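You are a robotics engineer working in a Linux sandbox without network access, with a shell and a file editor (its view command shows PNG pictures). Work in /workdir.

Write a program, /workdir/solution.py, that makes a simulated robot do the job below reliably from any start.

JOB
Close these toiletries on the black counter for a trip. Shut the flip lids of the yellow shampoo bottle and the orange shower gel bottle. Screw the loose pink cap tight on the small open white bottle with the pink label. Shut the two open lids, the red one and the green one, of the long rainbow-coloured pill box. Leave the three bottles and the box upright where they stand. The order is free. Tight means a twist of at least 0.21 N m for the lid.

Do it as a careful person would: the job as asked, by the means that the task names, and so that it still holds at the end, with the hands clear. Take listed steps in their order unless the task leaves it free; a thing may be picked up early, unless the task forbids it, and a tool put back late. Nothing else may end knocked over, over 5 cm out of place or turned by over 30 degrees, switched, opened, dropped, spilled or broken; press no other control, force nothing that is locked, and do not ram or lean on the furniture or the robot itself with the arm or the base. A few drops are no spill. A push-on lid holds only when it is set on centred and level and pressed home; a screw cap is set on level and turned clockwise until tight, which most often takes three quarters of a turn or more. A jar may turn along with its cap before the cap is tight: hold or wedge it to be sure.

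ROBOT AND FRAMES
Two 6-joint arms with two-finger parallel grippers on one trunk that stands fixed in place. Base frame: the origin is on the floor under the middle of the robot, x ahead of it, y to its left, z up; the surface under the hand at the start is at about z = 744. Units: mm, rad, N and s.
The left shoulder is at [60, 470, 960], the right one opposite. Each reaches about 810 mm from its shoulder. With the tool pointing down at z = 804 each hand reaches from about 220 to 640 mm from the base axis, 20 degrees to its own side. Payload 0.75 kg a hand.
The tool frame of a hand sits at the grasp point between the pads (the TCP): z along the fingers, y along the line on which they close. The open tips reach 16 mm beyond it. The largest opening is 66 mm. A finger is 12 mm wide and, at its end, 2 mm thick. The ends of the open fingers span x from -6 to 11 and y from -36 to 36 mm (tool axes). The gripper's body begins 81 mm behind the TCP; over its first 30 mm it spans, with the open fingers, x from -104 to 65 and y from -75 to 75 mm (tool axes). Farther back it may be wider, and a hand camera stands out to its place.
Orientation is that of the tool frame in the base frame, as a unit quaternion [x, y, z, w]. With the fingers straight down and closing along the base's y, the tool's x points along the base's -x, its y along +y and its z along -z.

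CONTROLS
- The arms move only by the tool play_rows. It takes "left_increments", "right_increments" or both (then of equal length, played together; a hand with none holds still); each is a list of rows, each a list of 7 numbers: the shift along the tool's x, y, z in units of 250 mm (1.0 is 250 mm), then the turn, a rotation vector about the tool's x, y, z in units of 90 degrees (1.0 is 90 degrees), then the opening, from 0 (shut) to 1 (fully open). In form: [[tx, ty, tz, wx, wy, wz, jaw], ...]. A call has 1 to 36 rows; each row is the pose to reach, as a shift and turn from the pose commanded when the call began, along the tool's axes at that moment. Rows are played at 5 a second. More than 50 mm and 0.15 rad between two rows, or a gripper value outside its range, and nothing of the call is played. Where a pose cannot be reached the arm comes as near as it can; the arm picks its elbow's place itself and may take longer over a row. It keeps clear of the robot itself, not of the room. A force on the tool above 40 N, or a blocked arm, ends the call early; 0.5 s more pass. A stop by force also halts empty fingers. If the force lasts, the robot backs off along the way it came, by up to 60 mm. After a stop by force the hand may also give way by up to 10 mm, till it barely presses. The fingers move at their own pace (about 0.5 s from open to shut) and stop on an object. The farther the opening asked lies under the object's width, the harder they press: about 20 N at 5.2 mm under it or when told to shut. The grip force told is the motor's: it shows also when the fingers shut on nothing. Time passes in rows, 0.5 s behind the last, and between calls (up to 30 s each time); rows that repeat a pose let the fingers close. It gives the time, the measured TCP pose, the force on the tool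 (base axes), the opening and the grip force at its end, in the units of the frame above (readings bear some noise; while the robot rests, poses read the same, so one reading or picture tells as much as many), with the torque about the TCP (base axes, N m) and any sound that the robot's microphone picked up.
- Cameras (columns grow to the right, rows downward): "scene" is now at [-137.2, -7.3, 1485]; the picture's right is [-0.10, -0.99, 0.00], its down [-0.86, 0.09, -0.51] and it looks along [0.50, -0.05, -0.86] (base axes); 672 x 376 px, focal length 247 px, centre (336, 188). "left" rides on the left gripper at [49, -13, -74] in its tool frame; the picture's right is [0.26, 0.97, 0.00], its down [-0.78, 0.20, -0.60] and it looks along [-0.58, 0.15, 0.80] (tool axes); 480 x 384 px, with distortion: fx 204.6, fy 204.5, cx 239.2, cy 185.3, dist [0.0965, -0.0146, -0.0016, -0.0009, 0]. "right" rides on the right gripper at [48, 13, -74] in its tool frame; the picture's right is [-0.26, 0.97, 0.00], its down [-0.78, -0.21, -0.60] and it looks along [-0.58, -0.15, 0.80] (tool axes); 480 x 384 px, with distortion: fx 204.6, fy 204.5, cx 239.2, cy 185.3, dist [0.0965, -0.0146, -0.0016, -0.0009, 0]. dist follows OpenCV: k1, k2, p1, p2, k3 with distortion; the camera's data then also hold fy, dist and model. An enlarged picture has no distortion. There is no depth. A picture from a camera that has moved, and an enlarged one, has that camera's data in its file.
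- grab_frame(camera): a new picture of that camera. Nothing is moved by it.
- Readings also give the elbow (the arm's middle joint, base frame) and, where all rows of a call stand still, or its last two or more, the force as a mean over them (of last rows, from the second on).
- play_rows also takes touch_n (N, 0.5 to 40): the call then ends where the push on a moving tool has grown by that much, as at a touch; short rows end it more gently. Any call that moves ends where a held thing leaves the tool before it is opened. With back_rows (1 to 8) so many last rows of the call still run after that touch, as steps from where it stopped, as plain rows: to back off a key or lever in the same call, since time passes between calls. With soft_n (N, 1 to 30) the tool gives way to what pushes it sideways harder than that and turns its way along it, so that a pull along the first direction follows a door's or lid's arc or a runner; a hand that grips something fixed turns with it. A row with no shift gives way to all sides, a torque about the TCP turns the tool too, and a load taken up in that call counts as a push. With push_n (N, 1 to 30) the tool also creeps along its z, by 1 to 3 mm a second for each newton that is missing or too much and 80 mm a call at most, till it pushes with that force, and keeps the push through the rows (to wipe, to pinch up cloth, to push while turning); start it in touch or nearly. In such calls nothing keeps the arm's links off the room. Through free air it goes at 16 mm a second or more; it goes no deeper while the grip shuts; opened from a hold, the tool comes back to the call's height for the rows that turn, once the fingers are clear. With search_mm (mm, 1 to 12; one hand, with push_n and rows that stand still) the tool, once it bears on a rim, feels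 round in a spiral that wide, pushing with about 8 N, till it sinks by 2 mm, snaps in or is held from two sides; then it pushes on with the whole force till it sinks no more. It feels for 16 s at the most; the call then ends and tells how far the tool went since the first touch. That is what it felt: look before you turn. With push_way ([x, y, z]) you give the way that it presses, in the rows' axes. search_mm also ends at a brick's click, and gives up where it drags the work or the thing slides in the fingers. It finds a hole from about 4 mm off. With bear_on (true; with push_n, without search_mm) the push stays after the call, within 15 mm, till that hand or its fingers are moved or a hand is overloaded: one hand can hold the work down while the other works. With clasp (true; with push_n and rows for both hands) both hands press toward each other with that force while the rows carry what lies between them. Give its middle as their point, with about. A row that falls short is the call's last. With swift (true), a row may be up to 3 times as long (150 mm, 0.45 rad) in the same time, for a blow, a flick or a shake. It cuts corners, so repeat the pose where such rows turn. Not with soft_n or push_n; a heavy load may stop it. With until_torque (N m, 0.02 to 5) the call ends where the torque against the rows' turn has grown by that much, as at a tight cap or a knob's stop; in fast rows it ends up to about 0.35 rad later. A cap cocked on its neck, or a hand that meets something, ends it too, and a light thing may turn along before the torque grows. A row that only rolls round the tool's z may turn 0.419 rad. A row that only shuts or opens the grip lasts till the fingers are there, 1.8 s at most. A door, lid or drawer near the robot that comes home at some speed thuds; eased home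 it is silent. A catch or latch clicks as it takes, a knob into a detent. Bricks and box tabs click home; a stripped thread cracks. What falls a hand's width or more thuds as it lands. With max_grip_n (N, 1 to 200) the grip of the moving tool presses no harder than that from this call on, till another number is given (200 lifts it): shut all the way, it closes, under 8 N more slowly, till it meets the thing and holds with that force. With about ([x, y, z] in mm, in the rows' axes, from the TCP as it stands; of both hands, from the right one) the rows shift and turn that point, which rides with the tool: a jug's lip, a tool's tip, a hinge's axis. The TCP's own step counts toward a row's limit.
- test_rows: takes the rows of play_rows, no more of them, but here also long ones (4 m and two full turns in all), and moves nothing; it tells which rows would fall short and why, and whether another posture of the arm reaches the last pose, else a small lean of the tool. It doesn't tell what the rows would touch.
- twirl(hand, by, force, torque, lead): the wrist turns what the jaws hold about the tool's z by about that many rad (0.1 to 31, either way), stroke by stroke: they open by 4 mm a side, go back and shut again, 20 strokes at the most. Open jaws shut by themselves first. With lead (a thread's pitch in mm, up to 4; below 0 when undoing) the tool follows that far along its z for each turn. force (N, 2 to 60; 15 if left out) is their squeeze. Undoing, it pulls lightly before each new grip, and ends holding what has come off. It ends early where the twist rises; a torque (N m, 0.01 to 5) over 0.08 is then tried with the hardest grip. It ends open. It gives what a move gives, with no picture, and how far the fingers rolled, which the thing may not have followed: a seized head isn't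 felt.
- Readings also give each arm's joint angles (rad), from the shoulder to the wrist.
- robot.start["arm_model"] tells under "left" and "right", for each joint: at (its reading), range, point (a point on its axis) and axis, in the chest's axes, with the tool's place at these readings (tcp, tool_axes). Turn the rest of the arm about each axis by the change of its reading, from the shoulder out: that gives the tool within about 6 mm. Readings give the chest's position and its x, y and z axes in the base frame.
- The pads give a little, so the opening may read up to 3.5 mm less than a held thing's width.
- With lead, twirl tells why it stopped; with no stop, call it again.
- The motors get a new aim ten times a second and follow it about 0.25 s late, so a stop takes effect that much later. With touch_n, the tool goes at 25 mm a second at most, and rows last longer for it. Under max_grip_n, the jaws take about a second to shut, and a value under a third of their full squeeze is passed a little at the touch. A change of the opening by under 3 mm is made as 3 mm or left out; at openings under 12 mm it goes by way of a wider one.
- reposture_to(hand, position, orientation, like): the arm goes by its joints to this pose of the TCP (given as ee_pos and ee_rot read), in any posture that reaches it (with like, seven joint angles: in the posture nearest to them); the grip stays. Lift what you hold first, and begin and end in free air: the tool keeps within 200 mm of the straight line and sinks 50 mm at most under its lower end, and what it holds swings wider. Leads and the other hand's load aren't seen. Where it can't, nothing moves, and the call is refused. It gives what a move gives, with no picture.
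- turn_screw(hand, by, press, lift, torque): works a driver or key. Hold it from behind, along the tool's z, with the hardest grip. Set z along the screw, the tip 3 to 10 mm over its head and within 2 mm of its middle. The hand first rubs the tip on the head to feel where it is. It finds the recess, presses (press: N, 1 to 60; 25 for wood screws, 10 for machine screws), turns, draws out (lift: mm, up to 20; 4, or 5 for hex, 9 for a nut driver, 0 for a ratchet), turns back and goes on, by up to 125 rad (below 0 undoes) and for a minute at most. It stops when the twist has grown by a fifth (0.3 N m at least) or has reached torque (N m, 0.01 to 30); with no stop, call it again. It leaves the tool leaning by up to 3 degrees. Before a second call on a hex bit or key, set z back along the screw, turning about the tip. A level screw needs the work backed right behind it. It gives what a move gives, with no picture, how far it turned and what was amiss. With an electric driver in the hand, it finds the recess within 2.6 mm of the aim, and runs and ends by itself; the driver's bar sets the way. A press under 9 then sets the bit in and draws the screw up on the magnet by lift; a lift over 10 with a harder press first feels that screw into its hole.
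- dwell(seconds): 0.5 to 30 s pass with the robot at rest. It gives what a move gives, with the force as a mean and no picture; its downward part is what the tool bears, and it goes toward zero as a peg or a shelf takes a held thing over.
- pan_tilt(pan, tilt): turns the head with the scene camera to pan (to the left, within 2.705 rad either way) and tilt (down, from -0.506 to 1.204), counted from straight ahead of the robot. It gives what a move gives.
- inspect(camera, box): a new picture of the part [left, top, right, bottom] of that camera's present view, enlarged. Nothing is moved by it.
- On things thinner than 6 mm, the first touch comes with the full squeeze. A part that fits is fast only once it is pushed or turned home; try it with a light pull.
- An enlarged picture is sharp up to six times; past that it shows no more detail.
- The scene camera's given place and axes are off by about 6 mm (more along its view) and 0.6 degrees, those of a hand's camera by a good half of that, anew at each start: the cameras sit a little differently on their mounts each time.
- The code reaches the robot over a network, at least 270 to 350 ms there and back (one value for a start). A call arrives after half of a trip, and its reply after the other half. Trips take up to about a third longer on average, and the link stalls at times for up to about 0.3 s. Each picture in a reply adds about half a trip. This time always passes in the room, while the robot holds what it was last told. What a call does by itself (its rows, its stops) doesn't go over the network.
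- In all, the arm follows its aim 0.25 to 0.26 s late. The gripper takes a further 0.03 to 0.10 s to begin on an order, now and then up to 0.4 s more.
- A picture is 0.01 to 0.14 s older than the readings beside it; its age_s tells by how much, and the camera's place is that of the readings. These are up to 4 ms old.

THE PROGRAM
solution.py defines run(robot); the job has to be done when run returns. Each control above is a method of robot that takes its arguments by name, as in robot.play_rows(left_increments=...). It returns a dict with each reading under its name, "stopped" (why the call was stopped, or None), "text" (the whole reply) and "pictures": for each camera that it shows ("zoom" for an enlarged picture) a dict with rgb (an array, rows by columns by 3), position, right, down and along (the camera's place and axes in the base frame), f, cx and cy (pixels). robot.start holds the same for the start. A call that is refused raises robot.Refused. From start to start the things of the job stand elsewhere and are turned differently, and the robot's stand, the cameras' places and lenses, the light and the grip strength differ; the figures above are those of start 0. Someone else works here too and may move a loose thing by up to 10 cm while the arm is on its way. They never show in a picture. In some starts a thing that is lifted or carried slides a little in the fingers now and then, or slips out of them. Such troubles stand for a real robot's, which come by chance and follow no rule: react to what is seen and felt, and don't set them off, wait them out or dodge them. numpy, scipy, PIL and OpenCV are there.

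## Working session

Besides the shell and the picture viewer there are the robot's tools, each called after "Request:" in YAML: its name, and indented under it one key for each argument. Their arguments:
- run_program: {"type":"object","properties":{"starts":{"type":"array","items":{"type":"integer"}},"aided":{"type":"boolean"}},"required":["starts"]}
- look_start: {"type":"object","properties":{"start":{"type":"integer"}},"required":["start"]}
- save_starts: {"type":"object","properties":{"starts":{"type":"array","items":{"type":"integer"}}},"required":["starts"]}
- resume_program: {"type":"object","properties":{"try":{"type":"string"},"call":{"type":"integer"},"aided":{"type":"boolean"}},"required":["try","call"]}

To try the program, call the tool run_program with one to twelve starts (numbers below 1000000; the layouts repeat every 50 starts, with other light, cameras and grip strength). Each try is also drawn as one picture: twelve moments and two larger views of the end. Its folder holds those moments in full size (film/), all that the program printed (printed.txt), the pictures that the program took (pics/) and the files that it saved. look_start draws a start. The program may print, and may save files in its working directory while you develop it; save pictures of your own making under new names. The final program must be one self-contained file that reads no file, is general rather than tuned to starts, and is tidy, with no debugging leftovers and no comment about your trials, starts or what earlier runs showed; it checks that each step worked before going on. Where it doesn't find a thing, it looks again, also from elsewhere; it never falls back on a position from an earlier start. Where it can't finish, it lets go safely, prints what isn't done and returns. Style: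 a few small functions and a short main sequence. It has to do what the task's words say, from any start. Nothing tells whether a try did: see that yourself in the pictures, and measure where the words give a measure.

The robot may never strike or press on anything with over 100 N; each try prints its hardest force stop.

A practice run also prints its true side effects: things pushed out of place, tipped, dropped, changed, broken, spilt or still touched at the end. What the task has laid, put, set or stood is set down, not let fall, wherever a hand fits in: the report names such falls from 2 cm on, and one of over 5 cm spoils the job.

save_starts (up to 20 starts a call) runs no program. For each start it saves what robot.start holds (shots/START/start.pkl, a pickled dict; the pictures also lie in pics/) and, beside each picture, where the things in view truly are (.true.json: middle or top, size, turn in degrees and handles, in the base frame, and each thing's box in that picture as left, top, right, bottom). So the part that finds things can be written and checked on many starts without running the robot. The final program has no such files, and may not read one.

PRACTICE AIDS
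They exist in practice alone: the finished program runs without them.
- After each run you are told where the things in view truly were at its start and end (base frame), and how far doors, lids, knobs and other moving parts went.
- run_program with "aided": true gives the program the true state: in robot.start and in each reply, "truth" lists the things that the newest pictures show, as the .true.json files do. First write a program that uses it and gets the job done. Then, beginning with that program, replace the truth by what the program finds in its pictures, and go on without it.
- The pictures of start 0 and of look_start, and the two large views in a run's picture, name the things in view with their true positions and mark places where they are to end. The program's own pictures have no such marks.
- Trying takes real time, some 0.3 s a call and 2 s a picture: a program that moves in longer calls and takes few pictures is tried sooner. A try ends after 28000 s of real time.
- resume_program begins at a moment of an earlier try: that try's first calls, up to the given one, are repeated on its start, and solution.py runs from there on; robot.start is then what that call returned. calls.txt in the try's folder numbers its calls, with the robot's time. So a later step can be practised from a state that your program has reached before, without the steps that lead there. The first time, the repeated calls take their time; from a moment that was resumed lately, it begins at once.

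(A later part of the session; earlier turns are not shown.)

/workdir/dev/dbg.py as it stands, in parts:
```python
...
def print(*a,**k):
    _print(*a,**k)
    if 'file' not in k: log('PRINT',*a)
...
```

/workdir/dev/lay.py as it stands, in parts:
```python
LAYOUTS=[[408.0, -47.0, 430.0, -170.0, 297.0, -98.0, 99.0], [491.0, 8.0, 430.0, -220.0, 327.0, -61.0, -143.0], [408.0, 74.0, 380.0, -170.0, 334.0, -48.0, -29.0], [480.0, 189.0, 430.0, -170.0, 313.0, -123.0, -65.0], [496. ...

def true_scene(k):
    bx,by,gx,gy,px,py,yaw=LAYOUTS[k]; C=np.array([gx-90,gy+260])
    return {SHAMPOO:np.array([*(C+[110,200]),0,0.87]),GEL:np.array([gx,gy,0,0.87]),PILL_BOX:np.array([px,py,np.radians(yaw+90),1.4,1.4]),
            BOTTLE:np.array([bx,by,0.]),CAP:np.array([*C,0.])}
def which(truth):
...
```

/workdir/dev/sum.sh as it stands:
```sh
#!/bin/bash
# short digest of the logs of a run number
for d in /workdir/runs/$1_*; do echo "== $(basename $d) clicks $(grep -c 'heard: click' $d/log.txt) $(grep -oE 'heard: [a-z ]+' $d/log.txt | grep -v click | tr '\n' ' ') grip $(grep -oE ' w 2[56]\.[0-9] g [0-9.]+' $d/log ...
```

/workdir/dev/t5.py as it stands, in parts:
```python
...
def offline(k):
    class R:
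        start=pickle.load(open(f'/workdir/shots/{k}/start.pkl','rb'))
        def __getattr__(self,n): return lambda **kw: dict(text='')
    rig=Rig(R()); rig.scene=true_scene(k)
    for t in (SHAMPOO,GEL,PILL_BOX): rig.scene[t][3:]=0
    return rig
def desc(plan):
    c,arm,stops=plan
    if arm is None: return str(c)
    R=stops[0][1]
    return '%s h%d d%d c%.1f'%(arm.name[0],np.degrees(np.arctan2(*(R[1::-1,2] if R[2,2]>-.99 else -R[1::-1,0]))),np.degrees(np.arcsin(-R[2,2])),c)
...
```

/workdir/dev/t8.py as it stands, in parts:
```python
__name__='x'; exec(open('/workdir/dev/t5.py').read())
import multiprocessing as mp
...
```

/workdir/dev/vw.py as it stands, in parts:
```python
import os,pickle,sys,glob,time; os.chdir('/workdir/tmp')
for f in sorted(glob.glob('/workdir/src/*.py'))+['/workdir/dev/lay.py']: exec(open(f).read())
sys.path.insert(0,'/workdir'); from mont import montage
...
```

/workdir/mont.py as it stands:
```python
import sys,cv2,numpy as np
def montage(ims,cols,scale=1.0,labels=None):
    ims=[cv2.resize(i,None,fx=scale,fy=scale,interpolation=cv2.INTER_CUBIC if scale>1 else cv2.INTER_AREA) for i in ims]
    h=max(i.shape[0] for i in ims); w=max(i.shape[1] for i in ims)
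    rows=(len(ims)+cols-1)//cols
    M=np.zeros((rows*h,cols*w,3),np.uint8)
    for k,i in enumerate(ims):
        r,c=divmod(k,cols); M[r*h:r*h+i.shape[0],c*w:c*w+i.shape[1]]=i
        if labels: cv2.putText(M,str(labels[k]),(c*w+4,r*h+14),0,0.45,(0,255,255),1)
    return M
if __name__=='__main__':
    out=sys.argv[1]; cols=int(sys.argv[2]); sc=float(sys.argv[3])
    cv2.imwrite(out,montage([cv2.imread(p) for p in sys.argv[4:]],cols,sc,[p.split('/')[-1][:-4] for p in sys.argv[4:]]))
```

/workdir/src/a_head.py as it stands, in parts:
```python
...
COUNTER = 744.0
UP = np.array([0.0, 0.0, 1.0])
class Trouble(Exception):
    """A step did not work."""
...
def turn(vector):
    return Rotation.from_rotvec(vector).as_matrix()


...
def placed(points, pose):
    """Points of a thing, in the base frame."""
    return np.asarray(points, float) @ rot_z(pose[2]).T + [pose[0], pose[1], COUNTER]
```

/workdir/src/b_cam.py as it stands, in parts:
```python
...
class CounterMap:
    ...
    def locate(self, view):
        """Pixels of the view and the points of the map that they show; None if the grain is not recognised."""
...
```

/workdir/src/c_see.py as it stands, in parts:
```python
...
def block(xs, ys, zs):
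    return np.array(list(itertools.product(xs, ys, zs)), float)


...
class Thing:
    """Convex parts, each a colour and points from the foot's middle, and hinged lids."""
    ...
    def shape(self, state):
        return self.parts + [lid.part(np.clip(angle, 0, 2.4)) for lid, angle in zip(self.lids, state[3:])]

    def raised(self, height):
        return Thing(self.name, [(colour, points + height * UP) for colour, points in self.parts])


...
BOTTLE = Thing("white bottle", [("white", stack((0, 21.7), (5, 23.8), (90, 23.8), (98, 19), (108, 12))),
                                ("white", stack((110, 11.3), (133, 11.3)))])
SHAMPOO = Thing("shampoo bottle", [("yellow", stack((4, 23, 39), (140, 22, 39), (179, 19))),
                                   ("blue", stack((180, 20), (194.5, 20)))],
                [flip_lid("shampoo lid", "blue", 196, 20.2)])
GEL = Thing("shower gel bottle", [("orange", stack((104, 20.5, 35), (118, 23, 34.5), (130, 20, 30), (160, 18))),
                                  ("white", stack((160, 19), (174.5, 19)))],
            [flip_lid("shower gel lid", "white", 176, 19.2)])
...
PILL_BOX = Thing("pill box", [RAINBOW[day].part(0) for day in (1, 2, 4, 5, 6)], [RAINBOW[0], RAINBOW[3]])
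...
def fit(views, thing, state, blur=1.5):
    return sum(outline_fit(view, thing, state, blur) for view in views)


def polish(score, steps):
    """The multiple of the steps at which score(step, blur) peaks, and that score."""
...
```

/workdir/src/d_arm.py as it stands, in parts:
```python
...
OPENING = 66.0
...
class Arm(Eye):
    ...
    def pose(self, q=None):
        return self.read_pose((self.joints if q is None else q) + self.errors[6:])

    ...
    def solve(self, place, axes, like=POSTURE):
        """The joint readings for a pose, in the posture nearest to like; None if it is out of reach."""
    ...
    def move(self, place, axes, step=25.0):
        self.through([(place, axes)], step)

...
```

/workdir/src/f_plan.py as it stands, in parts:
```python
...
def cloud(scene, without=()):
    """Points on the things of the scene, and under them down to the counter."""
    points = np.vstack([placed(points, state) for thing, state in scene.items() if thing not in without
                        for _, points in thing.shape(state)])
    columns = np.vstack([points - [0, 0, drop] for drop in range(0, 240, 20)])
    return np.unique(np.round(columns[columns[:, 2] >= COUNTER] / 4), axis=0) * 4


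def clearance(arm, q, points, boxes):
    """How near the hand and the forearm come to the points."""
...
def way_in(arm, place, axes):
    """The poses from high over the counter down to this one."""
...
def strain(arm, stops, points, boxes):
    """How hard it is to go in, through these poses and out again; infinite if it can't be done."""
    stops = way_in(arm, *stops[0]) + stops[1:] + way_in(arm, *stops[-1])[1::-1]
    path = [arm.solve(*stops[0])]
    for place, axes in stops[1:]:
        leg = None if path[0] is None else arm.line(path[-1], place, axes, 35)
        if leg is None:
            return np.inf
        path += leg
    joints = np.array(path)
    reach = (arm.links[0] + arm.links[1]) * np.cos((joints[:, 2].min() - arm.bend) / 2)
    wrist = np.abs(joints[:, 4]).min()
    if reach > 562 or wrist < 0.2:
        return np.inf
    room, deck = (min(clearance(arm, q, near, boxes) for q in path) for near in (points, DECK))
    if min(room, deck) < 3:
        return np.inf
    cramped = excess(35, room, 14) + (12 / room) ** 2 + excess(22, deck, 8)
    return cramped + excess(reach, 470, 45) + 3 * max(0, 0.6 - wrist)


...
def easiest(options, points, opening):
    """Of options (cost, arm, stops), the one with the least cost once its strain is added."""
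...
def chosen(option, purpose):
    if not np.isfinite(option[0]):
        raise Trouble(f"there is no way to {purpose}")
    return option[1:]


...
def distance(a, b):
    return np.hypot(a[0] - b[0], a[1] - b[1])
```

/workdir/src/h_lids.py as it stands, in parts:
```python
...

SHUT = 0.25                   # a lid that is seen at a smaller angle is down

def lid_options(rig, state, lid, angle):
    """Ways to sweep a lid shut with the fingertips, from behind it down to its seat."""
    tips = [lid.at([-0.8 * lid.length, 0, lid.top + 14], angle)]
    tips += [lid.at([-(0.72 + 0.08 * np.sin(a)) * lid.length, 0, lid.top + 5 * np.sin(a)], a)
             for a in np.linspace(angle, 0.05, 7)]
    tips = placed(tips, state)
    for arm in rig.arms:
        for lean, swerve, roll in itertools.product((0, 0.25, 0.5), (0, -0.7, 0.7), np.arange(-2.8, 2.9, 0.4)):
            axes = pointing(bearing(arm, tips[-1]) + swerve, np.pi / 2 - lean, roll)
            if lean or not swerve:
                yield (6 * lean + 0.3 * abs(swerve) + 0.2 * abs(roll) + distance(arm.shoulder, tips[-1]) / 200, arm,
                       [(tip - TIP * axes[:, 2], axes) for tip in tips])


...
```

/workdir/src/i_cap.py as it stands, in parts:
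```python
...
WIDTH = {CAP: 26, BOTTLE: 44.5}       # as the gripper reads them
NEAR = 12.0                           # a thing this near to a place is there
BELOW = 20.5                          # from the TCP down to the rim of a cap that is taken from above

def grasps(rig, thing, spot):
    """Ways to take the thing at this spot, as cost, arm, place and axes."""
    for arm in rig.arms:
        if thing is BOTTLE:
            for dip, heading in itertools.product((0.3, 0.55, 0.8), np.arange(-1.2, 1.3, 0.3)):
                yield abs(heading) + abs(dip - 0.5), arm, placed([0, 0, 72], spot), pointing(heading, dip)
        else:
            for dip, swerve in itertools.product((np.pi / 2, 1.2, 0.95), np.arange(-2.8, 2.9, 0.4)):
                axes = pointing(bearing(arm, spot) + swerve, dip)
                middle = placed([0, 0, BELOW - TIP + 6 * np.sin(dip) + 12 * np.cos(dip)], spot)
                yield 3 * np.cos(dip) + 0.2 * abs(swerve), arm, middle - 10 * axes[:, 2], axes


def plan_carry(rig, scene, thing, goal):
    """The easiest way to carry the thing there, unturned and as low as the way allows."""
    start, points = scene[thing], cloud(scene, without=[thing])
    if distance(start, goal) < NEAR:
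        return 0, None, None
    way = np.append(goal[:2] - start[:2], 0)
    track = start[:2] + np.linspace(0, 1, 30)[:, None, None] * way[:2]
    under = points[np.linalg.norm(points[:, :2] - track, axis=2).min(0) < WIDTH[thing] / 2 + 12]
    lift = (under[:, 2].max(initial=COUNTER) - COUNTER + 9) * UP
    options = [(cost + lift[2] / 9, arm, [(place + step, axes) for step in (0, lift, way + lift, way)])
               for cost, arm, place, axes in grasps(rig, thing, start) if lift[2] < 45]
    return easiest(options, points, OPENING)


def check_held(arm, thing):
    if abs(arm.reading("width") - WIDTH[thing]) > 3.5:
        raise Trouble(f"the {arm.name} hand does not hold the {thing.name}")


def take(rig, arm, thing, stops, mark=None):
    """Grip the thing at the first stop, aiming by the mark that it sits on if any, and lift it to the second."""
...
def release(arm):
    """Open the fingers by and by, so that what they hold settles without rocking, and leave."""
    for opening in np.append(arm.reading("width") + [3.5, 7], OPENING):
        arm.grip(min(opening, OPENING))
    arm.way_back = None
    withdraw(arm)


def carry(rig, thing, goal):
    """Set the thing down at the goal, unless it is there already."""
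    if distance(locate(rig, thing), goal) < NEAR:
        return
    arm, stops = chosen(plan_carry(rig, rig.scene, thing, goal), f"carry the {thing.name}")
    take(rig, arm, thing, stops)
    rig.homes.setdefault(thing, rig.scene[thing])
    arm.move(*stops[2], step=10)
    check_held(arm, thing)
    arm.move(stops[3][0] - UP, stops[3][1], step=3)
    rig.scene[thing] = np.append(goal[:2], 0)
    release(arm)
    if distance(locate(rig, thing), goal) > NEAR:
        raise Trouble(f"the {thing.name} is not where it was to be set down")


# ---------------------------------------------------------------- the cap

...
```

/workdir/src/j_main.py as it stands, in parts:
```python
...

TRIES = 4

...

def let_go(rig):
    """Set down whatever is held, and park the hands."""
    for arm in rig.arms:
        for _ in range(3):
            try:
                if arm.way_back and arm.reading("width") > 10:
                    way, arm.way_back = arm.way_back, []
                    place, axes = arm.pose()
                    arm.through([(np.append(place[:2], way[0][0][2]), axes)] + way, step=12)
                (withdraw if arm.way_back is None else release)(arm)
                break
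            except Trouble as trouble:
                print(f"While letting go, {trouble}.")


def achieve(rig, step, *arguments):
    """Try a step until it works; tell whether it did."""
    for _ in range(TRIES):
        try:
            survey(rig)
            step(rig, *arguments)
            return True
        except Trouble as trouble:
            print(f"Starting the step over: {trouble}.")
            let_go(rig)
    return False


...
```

```bash
cd /workdir; dev/sum.sh 025 300; grep -n "PLAN" runs/025_start24/log.txt | cut -c1-170; awk '/PLAN carry the white/{c++} c==2' runs/025_start24/log.txt | head -30 | cut -c1-220
```

```text
== 025_start20 clicks 2  grip 32.6
 AIM off [ 4.3 -1.6] fit 0.34; off [ 1.1 -1.2] fit 0.60;| SETON True direct rim 122.1| TWIST 0.43 at 1.93|

== 025_start21 clicks 2  grip 26.9
 AIM off [-0.6 -0.4] fit 0.50; off [ 0.4 -1.8] fit 0.53;| SETON True direct rim 122.6| TWIST 0.38 at 1.93|

== 025_start22 clicks 2  grip 33.2
 AIM off [-1.4 0.4] fit 0.48; off [ 0.4 -1.4] fit 0.62;| SETON True searched rim 121.5| TWIST 0.38 at 1.85|

== 025_start23 clicks 2  grip 30.8
 AIM off [ 2.3 -1.2] fit 0.35; off [-0.8 -0.9] fit 0.48;| SETON True searched rim 121.8| TWIST 0.42 at 2.05|

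== 025_start24 clicks 2 heard: thud  grip 20.6
 AIM off [0.1 0.5] fit 0.47; off [ 0.5 -1.9] fit 0.60;| SETON True direct rim 122.4| TWIST 0.38 at 1.83|PRINT Starting the step over: the left hand does not hold the .|PRINT Starting the step over: the is not in sight.|PRINT Starting the step over: the is not in sight.|PRINT Starting the step over: 

== 025_start25 clicks 2  grip 33.2
 AIM off [ 0.3 -1.8] fit 0.48; off [ 1.2 -2. ] fit 0.53;| SETON True direct rim 122.7| TWIST 0.41 at 1.90|

== 025_start26 clicks 2  grip 22.9
 AIM off [-0.7 3.9] fit 0.52; off [-0.1 -0.4] fit 0.51;| SETON True direct rim 121.2| TWIST 0.39 at 2.01|

== 025_start27 clicks 2  grip 27.6
 AIM off [-2. 0.6] fit 0.52; off [ 2.1 -7. ] fit 0.60;|PRINT Starting the step over: the has slid in the fingers.| AIM off [-0.6 2.1] fit 0.40; off [ 0.3 -2.4] fit 0.50;| SETON True searched rim 121.5| TWIST 0.38 at 1.94|

== 025_start28 clicks 2  grip 32.9
 AIM off [ 1.1 -1.5] fit 0.36; off [ 0.4 -1.3] fit 0.48;| SETON True direct rim 122.8| TWIST 0.40 at 1.97|

== 025_start29 clicks 2  grip 33.4
PRINT Starting the step over: there is no way to reach the red pill box lid.|PRINT Starting the step over: there is no way to reach the red pill box lid.|PRINT Starting the step over: there is no way to reach the red pill box lid.|PRINT Starting the step over: there is no way to reach the red pill b

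27:   PLAN reach the shampoo lid left z [0.21, -0.13, -0.97] x [-0.83, 0.5, -0.25] cost 3.9 q [0.5, 0.2, 1.5, -0.0, 1.2, -0.0]
46:   PLAN reach the shower gel lid right z [0.2, 0.14, -0.97] x [-0.8, -0.55, -0.25] cost 3.9 q [0.6, 0.2, 1.6, 0.0, 1.1, -0.0]
65:   PLAN reach the red pill box lid right z [0.0, 0.0, -1.0] x [-0.46, -0.89, -0.0] cost 2.3 q [1.1, 0.6, 1.6, 0.0, 1.0, 0.0]
86:   PLAN reach the green pill box lid right z [0.0, 0.0, -1.0] x [-0.6, -0.8, -0.0] cost 2.9 q [1.0, 0.6, 1.4, 0.0, 1.1, 0.0]
111:   PLAN carry the pink cap left z [-0.0, -0.0, -1.0] x [0.99, 0.15, -0.0] cost 3.1 q [1.0, 0.8, 1.3, -0.0, 1.0, -2.0]
142:   PLAN carry the white bottle left z [0.31, -0.79, -0.52] x [-0.19, 0.49, -0.85] cost 9.2 q [0.9, 1.0, 1.1, 1.3, 0.3, -1.5]
165:   PLAN hold the white bottle right z [0.07, 0.99, -0.1] x [-0.01, -0.1, -1.0] cost 0.6 q [1.0, 1.0, 1.4, -0.7, -0.9, 0.4]
178:   PLAN take the pink cap left z [0.0, -0.0, -1.0] x [-0.91, -0.42, -0.0] cost 0.7 q [0.6, 0.4, 2.2, -0.0, 0.6, 1.0]
236:   PLAN carry the white bottle left z [0.31, -0.79, -0.52] x [-0.19, 0.49, -0.85] cost 9.2 q [0.7, 0.4, 2.4, -0.6, -0.7, 0.2]
   PLAN carry the white bottle left z [0.31, -0.79, -0.52] x [-0.19, 0.49, -0.85] cost 9.2 q [0.7, 0.4, 2.4, -0.6, -0.7, 0.2]
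#389 585.0 repos l [ 318.   170.7 1087.5]  tilt 57.4 F [-8.2  8.5 -4.6] Mz -0.26 w 65.7 g 0.1 q6 -1.13   
    391 confirm white bottle [337.8 128. ]  [0.36, 0.2]
#392 589.0 play_10 l [321.9 165.8 843.2] err [-0.5 -1.9  1.1] 0.4 tilt 58.3 F [ 2.  -1.3  7.1] Mz -0.02 w 65.7 g 0.0 q6 -2.87   
   learn left tcp shift [ 0.1  0.7 -0.4] rms 0.33 0.9s
    397 confirm white bottle [336.6 127.8]  [0.39, 0.14, 0.16]
#398 596.0 play_4 l [333.4 142.2 826.7] err [2.3 0.1 1.3] 0.4 tilt 58.6 F [-8.7  5.9  7.8] Mz 0.12 w 65.7 g 0.1 q6 -2.90   
#399 597.0 play_1 l [334.6 134.4 821.3] err [ 0.7 -0.6  0.6] 0.3 tilt 58.7 F [-7.4  7.8  8.7] Mz 0.0 w 65.7 g 0.1 q6 -2.91   
#400 598.0 play_1 l [336.3 132.  817.9] err [ 0.9  1.  -0.2] 0.2 tilt 58.6 F [-8.5  8.2  7.2] Mz 0.02 w 65.7 g 0.0 q6 -2.91   
#401 599.1 play_1 l [336.3 127.5 815.8] err [-0.3 -0.3 -0.2] 0.4 tilt 58.1 F [-8.1  8.5  6.6] Mz -0.2 w 65.7 g 0.1 q6 -2.91   
#402 600.1 play_1 l [336.8 128.1 815.2]  tilt 57.9 F [ 0.1  1.4 -1.4] Mz -0.04 w 65.7 g 0.0 q6 -2.91   
#403 602.0 play_2 l [335.6 126.6 816.3]  tilt 58.3 F [ 0.2 -0.5 -1.5] Mz -0.05 w 44.9 g 19.8 q6 -2.91   
#404 604.0 play_3 l [335.4 129.6 846.6] err [-1.3  1.7 -2.4] 0.3 tilt 58.3 F [  7.6  -6.7 -13.4] Mz -0.05 w 44.9 g 20.0 q6 -2.81   
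#405 610.5 play_28 l [ 476.2 -109.4  847.3] err [ 1.1  0.6 -1.7] 0.4 tilt 58.5 F [-13.6  15.6   7.6] Mz 0.29 w 23.7 g 16.1 q6 -1.32   
PRINT Starting the step over: the left hand does not hold the white bottle.
#406 616.7 play_27 l [344.7 116.  843.2] err [  8.  -11.9  27.2] 4.0 tilt 62.4 F [-4.1  0.7 24.5] Mz 0.11 w 24.3 g 17.6 q6 -2.89   
#407 619.2 play_2 l [344.4 115.6 843.1]  tilt 62.6 F [-0.5 -1.4  0.7] Mz 0.15 w 28.2 g 0.0 q6 -2.89  left hand out of reach, approached as far as the arm can: row 1 (row 1: the arm can't take that pose from this posture;
#408 620.4 play_2 l [344.4 115.3 843.6]  tilt 62.7 F [-0.7 -1.1  1.7] Mz 0.04 w 31.2 g 0.0 q6 -2.90  heard: thud, thud 
#409 621.9 play_2 l [345.6 116.3 842.7]  tilt 62.4 F [ 3.  -1.7 -0.7] Mz -0.03 w 66.0 g 0.0 q6 -2.90   
#410 623.7 play_5 l [321.2 165.1 842.8] err [ -7.5   7.8 -23.1] 0.4 tilt 62.7 F [  8.1  -8.3 -11.5] Mz 0.12 w 66.0 g 0.0 q6 -2.96   
#411 626.8 play_11 l [ 324.4  161.2 1094.1] err [-4.4  3.9 -3.5] 0.4 tilt 62.1 F [ 0.  -1.  -8.4] Mz 0.25 w 66.0 g 0.0 q6 -1.27   
#412 628.9 repos l [ 242.6  369.4 1088.6]  tilt 35.5 F [ 9.8 -1.8  7.5] Mz 0.16 w 66.0 g 0.2 q6 -1.20   
#413 630.1 play_2 l [ 241.8  370.  1088.2]  tilt 35.3 F [ 9.  -3.4  6.6] Mz 0.18 w 66.0 g 0.0 q6 -1.20   
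#414 631.1 repos r [ 239.6 -370.5 1086.2]  tilt 35.1 F [ 1.8 -0.5  1.1] Mz -0.03 w 65.9 g 0.0 q6 -1.20   
#415 632.4 play_2 r [ 239.6 -370.5 1086.2]  tilt 35.1 F [1.9 0.8 0.2] Mz -0.04 w 65.9 g 0.1 q6 -1.20   
    427 sight white bottle [ 411.3 -227.5]  [0.01, 0.16, 0.11]
   SURVEY {'shampoo': 1.5, 'shower': 1.51, 'pill': 1.94, 'white': 0.0}
    436 sight white bottle [ 411.5 -227.4]  [0.01, 0.16, 0.11]
#437 646.4 repos l [ 297.8  332.9 1115. ]  tilt 17.9 F [ -8.    5.  -11.7] Mz 0.04 w 66.0 g 0.0 q6 -0.48   
   learn left tcp shift [ 1.  -0.9  0.6] rms 0.17 1.0s
```

```bash
cd /workdir; ls runs/025_start24/film; awk '/PLAN carry the white/{c++} c==1' runs/025_start24/log.txt | sed -n 12,16p | cut -c1-200; rm -f tmp/m.png; python3 mont.py tmp/m.png 2 1 runs/025_start24/film/{09,10,11}_* runs/025_start24/film/08_*
```

```text
00_0s.png
01_32s.png
02_61s.png
03_101s.png
04_147s.png
05_208s.png
06_261s.png
07_373s.png
08_516s.png
09_671s.png
10_743s.png
11_853s.png
#279 418.9 play_2 l [ 475.2 -110.3  815.7]  tilt 58.4 F [-4.5  3.9  1. ] Mz 0.14 w 45.0 g 19.9 q6 -1.49   
#280 420.3 play_3 l [ 474.2 -108.9  837.1] err [ -0.9   1.2 -11.9] 0.8 tilt 57.7 F [ 14.2 -15.9 -13.7] Mz 0.26 w 45.0 g 19.7 q6 -1.33   
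#281 426.9 play_28 l [335.7 125.3 860.1] err [ 0.3 -4.7 11.1] 1.2 tilt 59.7 F [  8.9 -10.3 -11.2] Mz 0.15 w 45.0 g 19.8 q6 -2.79   
#282 430.9 play_16 l [335.7 129.7 817.8] err [ 0.4 -0.3  2.8] 1.1 tilt 59.4 F [-8.6  6.5 12.8] Mz -0.01 w 44.9 g 19.3 q6 -2.91   
#283 433.0 play_2 l [335.5 129.6 817.7]  tilt 59.4 F [-0.8  1.1 -1.1] Mz -0.1 w 48.1 g 1.1 q6 -2.91   
```

View /workdir/tmp/m.png

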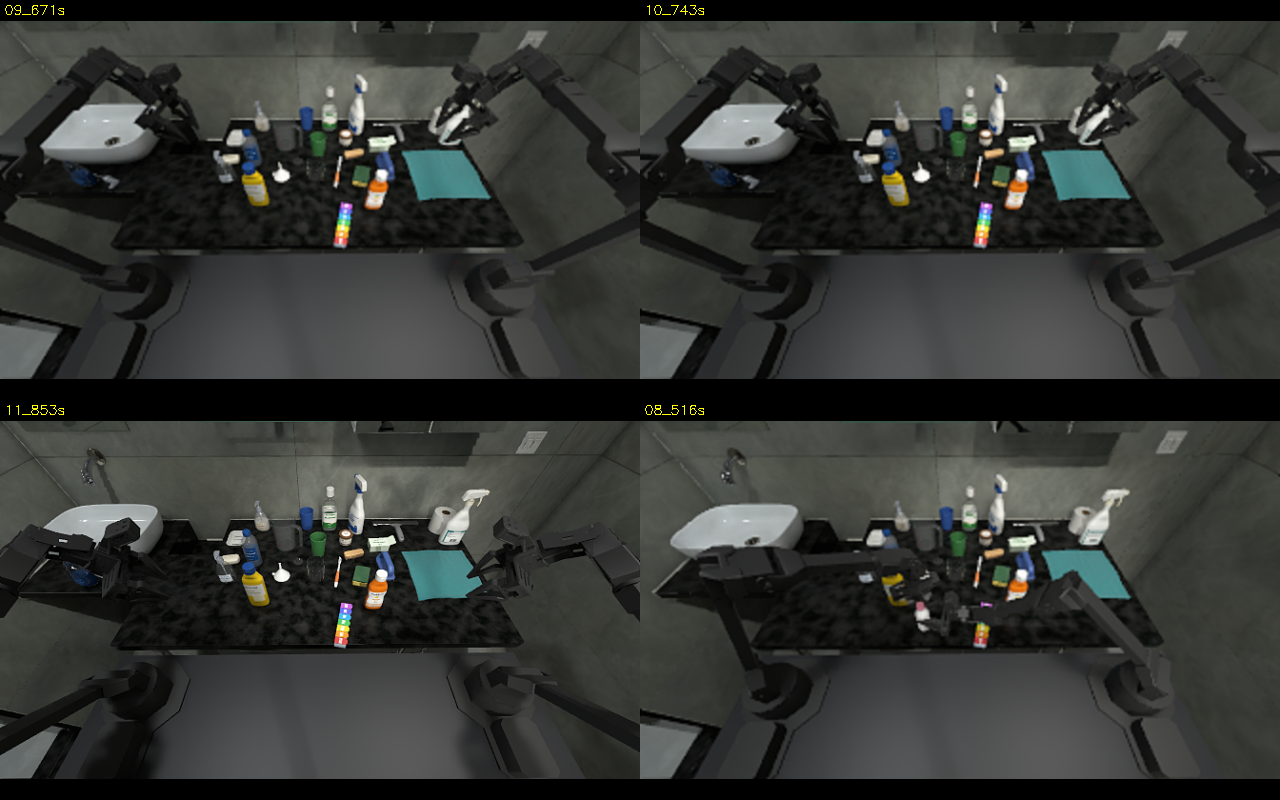

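```bash
cd /workdir; cat > solution.py <<'E'
import numpy as np, cv2
def run(robot):
    ims=[]
    for cam,box in (('scene',[300,130,440,230]),('left',None),('right',[170,120,330,250])):
        r=robot.grab_frame(camera=cam) if box is None else robot.inspect(camera=cam,box=box)
        im=r['pictures'][cam if box is None else 'zoom']['rgb']; ims.append(cv2.resize(im,(int(im.shape[1]*384/im.shape[0]),384)))
        for t in r.get('truth',[]):
            if t['name'] in ('lid','polish remover bottle','pill box'): print(cam,{k:v for k,v in t.items() if k!='box'})
    cv2.imwrite('mine.png',np.hstack(ims)[:,:,::-1])
E
```

```text
(no output)
```

Request:
resume_program:
  try: "025_start24"
  call: 405
  aided: true

```text
start 24: the program ran to its end; ended at 612 s after 3 calls; force stops 0; side effects: nail remover tipped; nail remover was pushed out of place; nail remover is still touched; nail remover/cap is still touched; picture: runs/026_start24/film.png
truly, at the start (base frame, mm): junior shampoo bottle flip lid middle [460.0, 240.0, 958.0], turned to 50.0 degrees (shut 0.0, open 150.0); shower gel bottle flip lid middle [440.0, -220.0, 938.0], turned to 50.0 degrees (shut 0.0, open 150.0); polish remover bottle middle [474.0, -110.0, 810.0], turned 41.0 degrees; flip middle [258.0, -64.0, 789.0], turned to 80.0 degrees (shut 0.0, open 125.0); flip middle [335.0, -80.0, 789.0], turned to 80.0 degrees (shut 0.0, open 125.0); shower gel bottle middle [430.0, -220.0, 832.0], turned -90.0 degrees; flip middle [305.0, -93.0, 768.0], turned to -0.0 degrees (shut 0.0, open 125.0); flip middle [280.0, -87.0, 768.0], turned to -0.0 degrees (shut 0.0, open 125.0); flip middle [356.0, -103.0, 768.0], turned to -0.0 degrees (shut 0.0, open 125.0); flip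 middle [382.0, -109.0, 768.0], turned to -0.0 degrees (shut 0.0, open 125.0); flip middle [407.0, -114.0, 768.0], turned to -0.0 degrees (shut 0.0, open 125.0); pill box middle [331.0, -97.0, 755.0], turned -12.0 degrees; spare pump head middle [572.0, 399.0, 895.0], slid to -0.0 (shut 0.0, open 11.0); spare pump middle [580.0, 400.0, 813.0], turned -82.0 degrees; soap pump head middle [554.0, 890.0, 755.0], slid to -0.0 (shut 0.0, open 11.0); lid middle [340.0, 40.0, 753.0], turned -90.0 degrees
truly, at the end (base frame, mm): junior shampoo bottle flip lid middle [449.0, 240.0, 944.0], turned to -0.0 degrees (shut 0.0, open 150.0); shower gel bottle flip lid middle [430.0, -220.0, 924.0], turned to -0.0 degrees (shut 0.0, open 150.0); polish remover bottle middle [461.0, -74.0, 807.0], turned 32.0 degrees; flip middle [257.0, -78.0, 768.0], turned to -0.0 degrees (shut 0.0, open 125.0); flip middle [334.0, -94.0, 768.0], turned to -0.0 degrees (shut 0.0, open 125.0); lid middle [476.0, -111.0, 853.0], turned 78.0 degrees; flip middle [410.0, -110.0, 768.0], turned to -0.0 degrees (shut 0.0, open 125.0); flip middle [384.0, -105.0, 768.0], turned to -0.0 degrees (shut 0.0, open 125.0); shower gel bottle middle [430.0, -220.0, 832.0], turned -90.0 degrees; flip middle [359.0, -99.0, 768.0], turned to -0.0 degrees (shut 0.0, open 125.0); sponge middle [580.0, -190.0, 760.0]; toothbrush middle [620.0, -90.0, 752.0], turned -10.0 degrees; pill box middle [334.0, -93.0, 755.0], turned -12.0 degrees; tumbler middle [590.0, 10.0, 790.0], turned -90.0 degrees; flip middle [308.0, -89.0, 768.0], turned to -0.0 degrees (shut 0.0, open 125.0); flip middle [283.0, -83.0, 768.0], turned to -0.0 degrees (shut 0.0, open 125.0)
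truly, parts that move: junior shampoo bottle flip lid turns from 0 (shut) to 150 (open) degrees: 50 at the start, -0 to 50 on the way, -0 at the end; shower gel bottle flip lid turns from 0 (shut) to 150 (open) degrees: 50 at the start, -0 to 50 on the way, -0 at the end; flip turns from 0 (shut) to 125 (open) degrees: 80 at the start, -0 to 80 on the way, -0 at the end; flip turns from 0 (shut) to 125 (open) degrees: 80 at the start, 80 to 80 on the way, 80 at the end; flip turns from 0 (shut) to 125 (open) degrees: -0 at the start, -0 to -0 on the way, -0 at the end; flip turns from 0 (shut) to 125 (open) degrees: -0 at the start, -0 to -0 on the way, -0 at the end; flip turns from 0 (shut) to 125 (open) degrees: -0 at the start, -0 to -0 on the way, -0 at the end; flip turns from 0 (shut) to 125 (open) degrees: -0 at the start, -0 to -0 on the way, -0 at the end
scene {'name': 'polish remover bottle', 'centre': [461.0, -73.0, 807.0], 'size': [48.0, 48.0, 133.0], 'yaw': 32.0, 'tilt': 41, 'foot_top_z': [738.0, 876.0]}
scene {'name': 'lid', 'centre': [476.0, -110.0, 853.0], 'size': [28.0, 28.0, 18.0], 'yaw': 78.0, 'tilt': 41, 'foot_top_z': [834.0, 872.0]}
scene {'name': 'pill box', 'centre': [334.0, -93.0, 755.0], 'size': [184.0, 42.0, 22.0], 'yaw': -12.0, 'tilt': 0, 'foot_top_z': [744.0, 766.0]}
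left {'name': 'polish remover bottle', 'centre': [461.0, -73.0, 807.0], 'size': [48.0, 48.0, 133.0], 'yaw': 32.0, 'tilt': 41, 'foot_top_z': [738.0, 876.0]}
left {'name': 'lid', 'centre': [476.0, -111.0, 853.0], 'size': [28.0, 28.0, 18.0], 'yaw': 78.0, 'tilt': 41, 'foot_top_z': [834.0, 872.0]}
left {'name': 'pill box', 'centre': [334.0, -93.0, 755.0], 'size': [184.0, 42.0, 22.0], 'yaw': -12.0, 'tilt': 0, 'foot_top_z': [744.0, 766.0]}
right {'name': 'polish remover bottle', 'centre': [461.0, -74.0, 807.0], 'size': [48.0, 48.0, 133.0], 'yaw': 32.0, 'tilt': 41, 'foot_top_z': [738.0, 876.0]}
right {'name': 'lid', 'centre': [476.0, -111.0, 853.0], 'size': [28.0, 28.0, 18.0], 'yaw': 78.0, 'tilt': 41, 'foot_top_z': [834.0, 872.0]}
right {'name': 'pill box', 'centre': [334.0, -93.0, 755.0], 'size': [184.0, 42.0, 22.0], 'yaw': -12.0, 'tilt': 0, 'foot_top_z': [744.0, 766.0]}
```

View /workdir/runs/026_start24/mine.png

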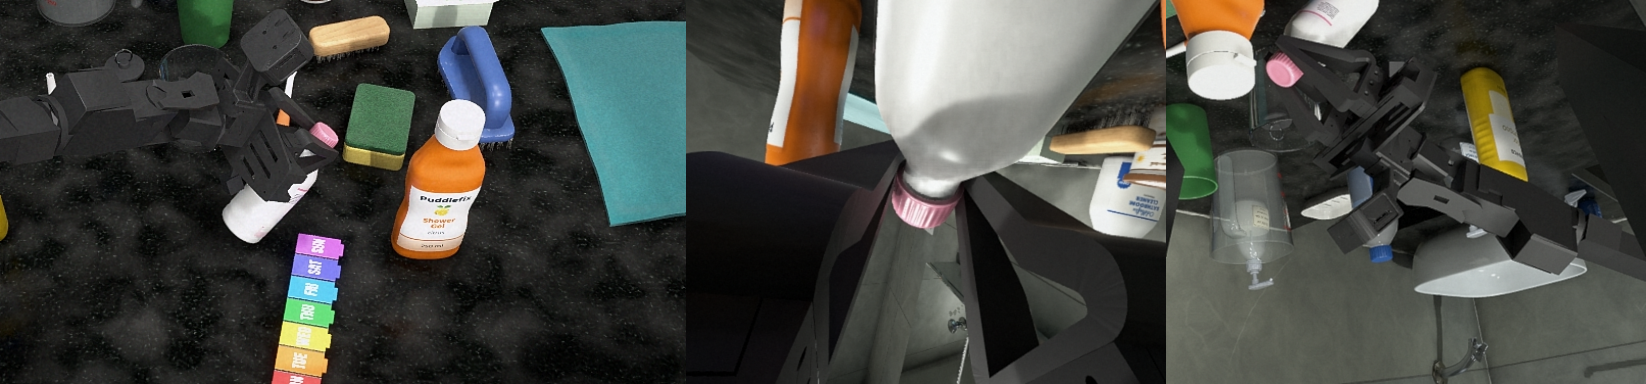

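```bash
cd /workdir; cat > solution.py <<'E'
import numpy as np, cv2
from scipy.spatial.transform import Rotation
def show(robot,r):
    g=robot.grab_frame(camera='left')
    b=[t for t in g['truth'] if t['name']=='polish remover bottle']
    print(r['clock'],r['left_ee_pos'],r['left_width'],r['left_grip_force'],r['left_force'],r['stopped'],[(t['centre'],t['tilt']) for t in b])
def run(robot):
    r=robot.start; show(robot,r)
    R=Rotation.from_quat(r['left_ee_rot']).as_matrix(); d=R.T@np.array([140.8,-239,0])/28/250
    for i in range(14):
        r=robot.play_rows(left_increments=[[*map(float,d*k),0,0,0,0] for k in (1,2)]); show(robot,r)
E
```

```text
(no output)
```

Request:
resume_program:
  try: "025_start24"
  call: 404
  aided: true

```text
start 24: the program ran to its end; ended at 629 s after 29 calls; force stops 0; side effects: nail remover is still touched; nail remover/cap is still touched; picture: runs/027_start24/film.png
truly, at the start (base frame, mm): junior shampoo bottle flip lid middle [460.0, 240.0, 958.0], turned to 50.0 degrees (shut 0.0, open 150.0); shower gel bottle flip lid middle [440.0, -220.0, 938.0], turned to 50.0 degrees (shut 0.0, open 150.0); polish remover bottle middle [474.0, -110.0, 810.0], turned 41.0 degrees; flip middle [258.0, -64.0, 789.0], turned to 80.0 degrees (shut 0.0, open 125.0); flip middle [335.0, -80.0, 789.0], turned to 80.0 degrees (shut 0.0, open 125.0); shower gel bottle middle [430.0, -220.0, 832.0], turned -90.0 degrees; flip middle [305.0, -93.0, 768.0], turned to -0.0 degrees (shut 0.0, open 125.0); flip middle [280.0, -87.0, 768.0], turned to -0.0 degrees (shut 0.0, open 125.0); flip middle [356.0, -103.0, 768.0], turned to -0.0 degrees (shut 0.0, open 125.0); flip middle [382.0, -109.0, 768.0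], turned to -0.0 degrees (shut 0.0, open 125.0); flip middle [407.0, -114.0, 768.0], turned to -0.0 degrees (shut 0.0, open 125.0); pill box middle [331.0, -97.0, 755.0], turned -12.0 degrees; spare pump head middle [572.0, 399.0, 895.0], slid to -0.0 (shut 0.0, open 11.0); spare pump middle [580.0, 400.0, 813.0], turned -82.0 degrees; soap pump head middle [554.0, 890.0, 755.0], slid to -0.0 (shut 0.0, open 11.0); lid middle [340.0, 40.0, 753.0], turned -90.0 degrees
truly, at the end (base frame, mm): junior shampoo bottle flip lid middle [449.0, 240.0, 944.0], turned to -0.0 degrees (shut 0.0, open 150.0); shower gel bottle flip lid middle [430.0, -220.0, 924.0], turned to -0.0 degrees (shut 0.0, open 150.0); polish remover bottle middle [470.0, -85.0, 811.0], turned 35.0 degrees; flip middle [257.0, -78.0, 768.0], turned to -0.0 degrees (shut 0.0, open 125.0); flip middle [334.0, -94.0, 768.0], turned to -0.0 degrees (shut 0.0, open 125.0); lid middle [480.0, -111.0, 865.0], turned 84.0 degrees; flip middle [410.0, -110.0, 768.0], turned to -0.0 degrees (shut 0.0, open 125.0); shower gel bottle middle [430.0, -220.0, 832.0], turned -90.0 degrees; flip middle [384.0, -105.0, 768.0], turned to -0.0 degrees (shut 0.0, open 125.0); flip middle [359.0, -99.0, 768.0], turned to -0.0 degrees (shut 0.0, open 125.0); sponge middle [580.0, -190.0, 760.0]; toothbrush middle [620.0, -90.0, 752.0], turned -10.0 degrees; pill box middle [334.0, -93.0, 755.0], turned -12.0 degrees; tumbler middle [590.0, 10.0, 790.0], turned -90.0 degrees; flip middle [308.0, -89.0, 768.0], turned to -0.0 degrees (shut 0.0, open 125.0); flip middle [283.0, -83.0, 768.0], turned to -0.0 degrees (shut 0.0, open 125.0)
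truly, parts that move: junior shampoo bottle flip lid turns from 0 (shut) to 150 (open) degrees: 50 at the start, -0 to 50 on the way, -0 at the end; shower gel bottle flip lid turns from 0 (shut) to 150 (open) degrees: 50 at the start, -0 to 50 on the way, -0 at the end; flip turns from 0 (shut) to 125 (open) degrees: 80 at the start, -0 to 80 on the way, -0 at the end; flip turns from 0 (shut) to 125 (open) degrees: 80 at the start, 80 to 80 on the way, 80 at the end; flip turns from 0 (shut) to 125 (open) degrees: -0 at the start, -0 to -0 on the way, -0 at the end; flip turns from 0 (shut) to 125 (open) degrees: -0 at the start, -0 to -0 on the way, -0 at the end; flip turns from 0 (shut) to 125 (open) degrees: -0 at the start, -0 to -0 on the way, -0 at the end; flip turns from 0 (shut) to 125 (open) degrees: -0 at the start, -0 to -0 on the way, -0 at the end
604.0 [333.0, 128.0, 847.5] 44.9 20.1 [6.0, -7.5, -13.0] None [([335.0, 126.0, 811.0], 1)]
605.8 [344.0, 112.4, 858.8] 32.4 18.8 [-6.3, 5.2, 4.1] None [([343.0, 117.0, 811.0], 1)]
607.6 [354.6, 95.7, 862.7] 28.9 19.8 [-8.9, 9.4, 6.3] None [([350.0, 106.0, 813.0], 10)]
609.4 [363.4, 78.6, 861.0] 28.1 19.9 [-9.9, 9.1, 5.1] None [([356.0, 95.0, 812.0], 20)]
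611.1 [373.7, 62.7, 858.5] 27.4 20.0 [-9.9, 10.7, 3.9] None [([365.0, 83.0, 811.0], 26)]
612.9 [383.9, 45.9, 858.9] 26.7 20.0 [-9.4, 11.5, 4.2] None [([376.0, 68.0, 811.0], 27)]
614.7 [394.5, 29.1, 859.2] 25.7 20.0 [-9.6, 12.1, 4.1] None [([387.0, 52.0, 811.0], 28)]
616.4 [405.1, 12.9, 858.6] 25.5 19.9 [-9.6, 13.4, 4.1] None [([398.0, 36.0, 811.0], 28)]
618.1 [414.8, -4.5, 858.6] 25.4 19.8 [-10.6, 13.0, 4.1] None [([407.0, 19.0, 811.0], 29)]
619.9 [424.7, -21.5, 858.6] 25.4 19.6 [-9.1, 13.8, 5.2] None [([417.0, 2.0, 811.0], 28)]
621.6 [435.9, -38.7, 858.2] 25.4 19.9 [-10.4, 13.5, 4.9] None [([428.0, -15.0, 811.0], 28)]
623.4 [445.3, -56.1, 858.3] 25.2 19.7 [-11.1, 14.2, 5.4] None [([438.0, -33.0, 811.0], 28)]
625.2 [455.4, -72.7, 858.0] 25.2 19.7 [-11.4, 13.7, 6.2] None [([448.0, -49.0, 811.0], 28)]
627.0 [466.3, -90.2, 858.0] 25.1 19.7 [-12.9, 14.5, 7.0] None [([459.0, -67.0, 811.0], 28)]
628.7 [477.1, -107.7, 857.6] 25.1 20.0 [-15.0, 15.6, 7.3] None [([470.0, -85.0, 811.0], 28)]
```

```bash
cd /workdir; cp -r src dev/src_v2; python3 - <<'E'
p='src/c_see.py'; s=open(p).read()
s=s.replace('''    def raised(self, height):
        return Thing(self.name, [(colour, points + height * UP) for colour, points in self.parts])
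''','''    def raised(self, height, lean=np.eye(3)):
        return Thing(self.name, [(colour, points @ lean.T + height * UP) for colour, points in self.parts])
''')
open(p,'w').write(s)

p='src/i_cap.py'; s=open(p).read()
s=s.replace('''BELOW = 20.5 ''','''LIFT = 15.0                           # things are carried this high over what lies under their way
WAIST = 72.0                          # the height at which the bottle is taken
BELOW = 20.5 ''')
s=s.replace("placed([0, 0, 72], spot)","placed(WAIST * UP, spot)")
old=s[s.index("def plan_carry"):s.index("def check_held")]
new='''def route(start, goal, points, margin):
    """The lowest way there with one bend, as cost, the shifts to the bend and the goal, and the lift."""
    way, points = np.append(goal[:2] - start[:2], 0), points - np.append(start[:2], COUNTER)
    margin = np.minimum(margin, np.minimum(distance(points.T, way), distance(points.T, (0, 0))) - 2)
    shares, routes = np.linspace(0, 1, 15)[:, None, None], []
    for along, aside in itertools.product((0.5, 0.2, 0.8), np.arange(-90, 91, 18)):
        bend = along * way + aside * np.cross(UP, way) / np.linalg.norm(way)
        if min(0, way[0]) - 25 < bend[0] < max(0, way[0]) + 15:
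            gaps = distance((points - np.vstack([shares * bend, bend + shares * (way - bend)])).T, (0, 0))
            over = points[gaps.min(1) < margin, 2].max(initial=0)
            routes.append((over / 4 + abs(aside) / 90, bend, way, (over + LIFT) * UP))
    return min(routes, key=lambda option: option[0])


def plan_carry(rig, scene, thing, goal):
    """The easiest way to carry the thing there, unturned and low."""
    start, points = scene[thing], cloud(scene, without=[thing])
    if distance(start, goal) < NEAR:
        return 0, None, None
    detour, bend, way, lift = route(start, goal, points, WIDTH[thing] / 2 + 14)
    options = [(cost + detour, arm, [(place + step, axes) for step in (0, lift, bend + lift, way + lift, way)])
               for cost, arm, place, axes in grasps(rig, thing, start) if lift[2] < 48]
    return easiest(options, points, OPENING)


'''
s=s.replace(old,new)
old=s[s.index("def carry(rig"):s.index("# ---------------------------------------------------------------- the cap")]
new='''def hanging(rig, grip):
    """How far the bottle has slid down from its grip at this point, its lean, and the middle of its foot."""
    views = rig.views(grip + block((-45, 45), (-45, 45), (-110, 65)))

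    def posed(x):
        lean = turn([x[1], x[2], 0])
        return lean, grip + [x[3], x[4], 0] - (WAIST + x[0]) * lean[:, 2]

    def score(x, blur):
        lean, foot = posed(x)
        return fit(views, BOTTLE.raised(foot[2] - COUNTER, lean), foot * [1, 1, 0], blur)

    leans = np.arange(-0.24, 0.25, 0.08)
    guess = max(itertools.product(range(0, 43, 7), leans, leans, [0], [0]), key=lambda x: score(x, 5))
    best = guess + polish(lambda step, blur: score(guess + step, blur), np.diag([4, 0.04, 0.04, 2, 2]))[0]
    return best[0], *posed(best)


def check_carried(rig, arm, thing):
    """A bottle that has slid in the fingers is stood upright where it is, before it is dragged over."""
    if thing is BOTTLE:
        place, axes = arm.pose()
        slide, lean, foot = hanging(rig, place)
        if slide > 8 or lean[2, 2] < np.cos(0.12):
            arm.way_back = [(placed((place - foot) @ lean, foot * [1, 1, 0]), lean.T @ axes)]
            raise Trouble("the white bottle has slid in the fingers")
    check_held(arm, thing)


def carry(rig, thing, goal):
    """Set the thing down at the goal, unless it is there already."""
    if distance(locate(rig, thing), goal) < NEAR:
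        return
    arm, stops = chosen(plan_carry(rig, rig.scene, thing, goal), f"carry the {thing.name}")
    take(rig, arm, thing, stops)
    rig.homes.setdefault(thing, rig.scene[thing])
    check_carried(rig, arm, thing)
    for (start, _), (end, axes) in zip(stops[1:3], stops[2:4]):
        for place in np.linspace(start, end, int(distance(start, end) / 25) + 2)[1:]:
            arm.way_back.insert(0, arm.pose())
            arm.move(place, axes, step=9)
            check_carried(rig, arm, thing)
    arm.move(stops[4][0] - UP, stops[4][1], step=3)
    rig.scene[thing] = np.append(goal[:2], 0)
    release(arm)
    if distance(locate(rig, thing), goal) > NEAR:
        raise Trouble(f"the {thing.name} is not where it was to be set down")


'''
s=s.replace(old,new)
open(p,'w').write(s)

p='src/j_main.py'; s=open(p).read()
print(s[s.index("def let_go"):s.index("def achieve")])
E
```

```text
def let_go(rig):
    """Set down whatever is held, and park the hands."""
    for arm in rig.arms:
        for _ in range(3):
            try:
                if arm.way_back and arm.reading("width") > 10:
                    way, arm.way_back = arm.way_back, []
                    place, axes = arm.pose()
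                    arm.through([(np.append(place[:2], way[0][0][2]), axes)] + way, step=12)
                (withdraw if arm.way_back is None else release)(arm)
                break
            except Trouble as trouble:
                print(f"While letting go, {trouble}.")
```

```bash
cd /workdir; python3 - <<'E'
p='src/h_lids.py'; s=open(p).read()
s=s.replace('''        for lean, swerve, roll in itertools.product((0, 0.25, 0.5), (0, -0.7, 0.7), np.arange(-2.8, 2.9, 0.4)):
''','''        for lean, swerve, roll in itertools.product((0, 0.25, 0.5, 0.75), 0.7 * np.arange(-3, 4), ROLLS):
''')
s=s.replace('''SHUT = 0.25 ''','''ROLLS = np.arange(-2.8, 2.9, 0.4)
SHUT = 0.25 ''')
open(p,'w').write(s)
p='src/f_plan.py'; s=open(p).read()
s=s.replace('''    stops = way_in(arm, *stops[0]) + stops[1:]''','''    ends = [arm.solve(*stops[0]), arm.solve(*stops[-1])]
    if any(q is None or clearance(arm, q, points, boxes) < 3 for q in ends):
        return np.inf
    stops = way_in(arm, *stops[0]) + stops[1:]''')
open(p,'w').write(s)
p='src/j_main.py'; s=open(p).read()
s=s.replace("TRIES = 4","TRIES = 6")
open(p,'w').write(s)
p='dev/lay.py'; s=open(p).read()
s=s.replace("\n\ndef true_scene","""
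LAYOUTS+=[[429,40,430,-120,335,-40,-72],[466,20,480,-170,370,-94,106],[382,152,380,-170,305,-75,-177],[470,-69,430,-170,294,-194,84],[474,-110,430,-220,331,-97,-12],[478,238,430,-120,376,-5,19],[463,0,480,-170,372,-91,93],[484,208,430,-120,403,-15,-14],[401,-50,430,-170,305,-89,100],[553,76,480,-170,459,-55,152]]

def true_scene""").replace("np.array([*C,0.])}","np.array([*C,0.])}").replace("bx,by,gx,gy,px,py,yaw=LAYOUTS[k];","bx,by,gx,gy,px,py,yaw=map(float,LAYOUTS[k]);")
open(p,'w').write(s)
p='dev/t5.py'; s=open(p).read()
s=s.replace("shots/{k}/","shots/{k%20}/")
open(p,'w').write(s)
E
cat > dev/t9.py <<'E'
__name__='x'; exec(open('/workdir/dev/t5.py').read())
for k in map(int,sys.argv[1:]):
    rig=offline(k); rig.scene=true_scene(k); out=[k]; t0=time.process_time()
    for t in (SHAMPOO,GEL,PILL_BOX):
        for i,lid in enumerate(t.lids):
            st=rig.scene[t]; out+=['|',desc(easiest(lid_options(rig,st,lid,st[3+i]),cloud(rig.scene,without=[t]),0))]; st[3+i]=0
    print(*out,'%.0fs'%(time.process_time()-t0))
E
export OMP_NUM_THREADS=1 OPENBLAS_NUM_THREADS=1; python3 dev/t9.py 29 27 22 4 7 & python3 dev/t5.py 24 29 23 27 8 4; wait
```

```text
29 | l h-22 d75 c4.5 | r h36 d61 c5.8 | inf | r h6 d61 c7.7 4s
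27 | l h-18 d90 c3.0 | r h44 d75 c5.4 | l h-60 d75 c4.5 | l h-55 d61 c6.9 6s
22 | l h-28 d90 c2.1 | r h43 d90 c3.5 | r h-28 d47 c9.5 | r h-21 d75 c4.7 5s
4 | l h-28 d75 c5.4 | r h31 d75 c4.6 | r h71 d90 c3.2 | r h-39 d61 c6.0 4s
7 | l h-16 d75 c4.0 | r h40 d61 c6.0 | r h77 d75 c5.3 | r h5 d61 c6.3 4s
24 B [ 474. -110.] C [340.  40.] W [331. 115.] dL 446 dR 644 wait [331. 295.] l h-171 d90 c2.0 | carry l h-68 d31 c5.7 | hold r h85 d5 c0.6 74 | cap l h24 d90 c0.9 25s
29 B [553.  76.] C [390.  90.] W [390. 130.] dL 473 dR 684 wait [390. 265.] l h-163 d90 c2.2 | carry l h-17 d17 c0.8 | hold r h54 d5 c1.7 74 | cap l h-34 d90 c2.0 16s
23 B [470. -69.] C [340.  90.] W [309. 100.] dL 445 dR 621 wait [309. 235.] l h-53 d90 c0.3 | carry l h-68 d31 c3.3 | hold r h87 d5 c0.3 74 | cap l h-46 d90 c0.6 18s
27 B [484. 208.] C [340. 140.] W [355. 175.] dL 417 dR 709 wait [340. 295.] l h-26 d90 c0.8 | carry l h17 d31 c0.4 | hold r h58 d5 c6.0 74 | cap l h-34 d90 c1.4 18s
8 B [262.  23.] C [290.  90.] W [262. 130.] dL 395 dR 633 wait [277. 250.] l h-81 d54 c3.1 | carry r h51 d45 c5.2 | hold r h92 d5 c0.3 74 | cap l h-48 d90 c0.8 23s
4 B [496. -65.] C [390.  40.] W [383. 115.] dL 479 dR 668 wait [383. 280.] l h-52 d68 c2.5 | carry l h-68 d17 c3.1 | hold r h81 d5 c0.8 74 | cap l h26 d90 c2.1 19s
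```

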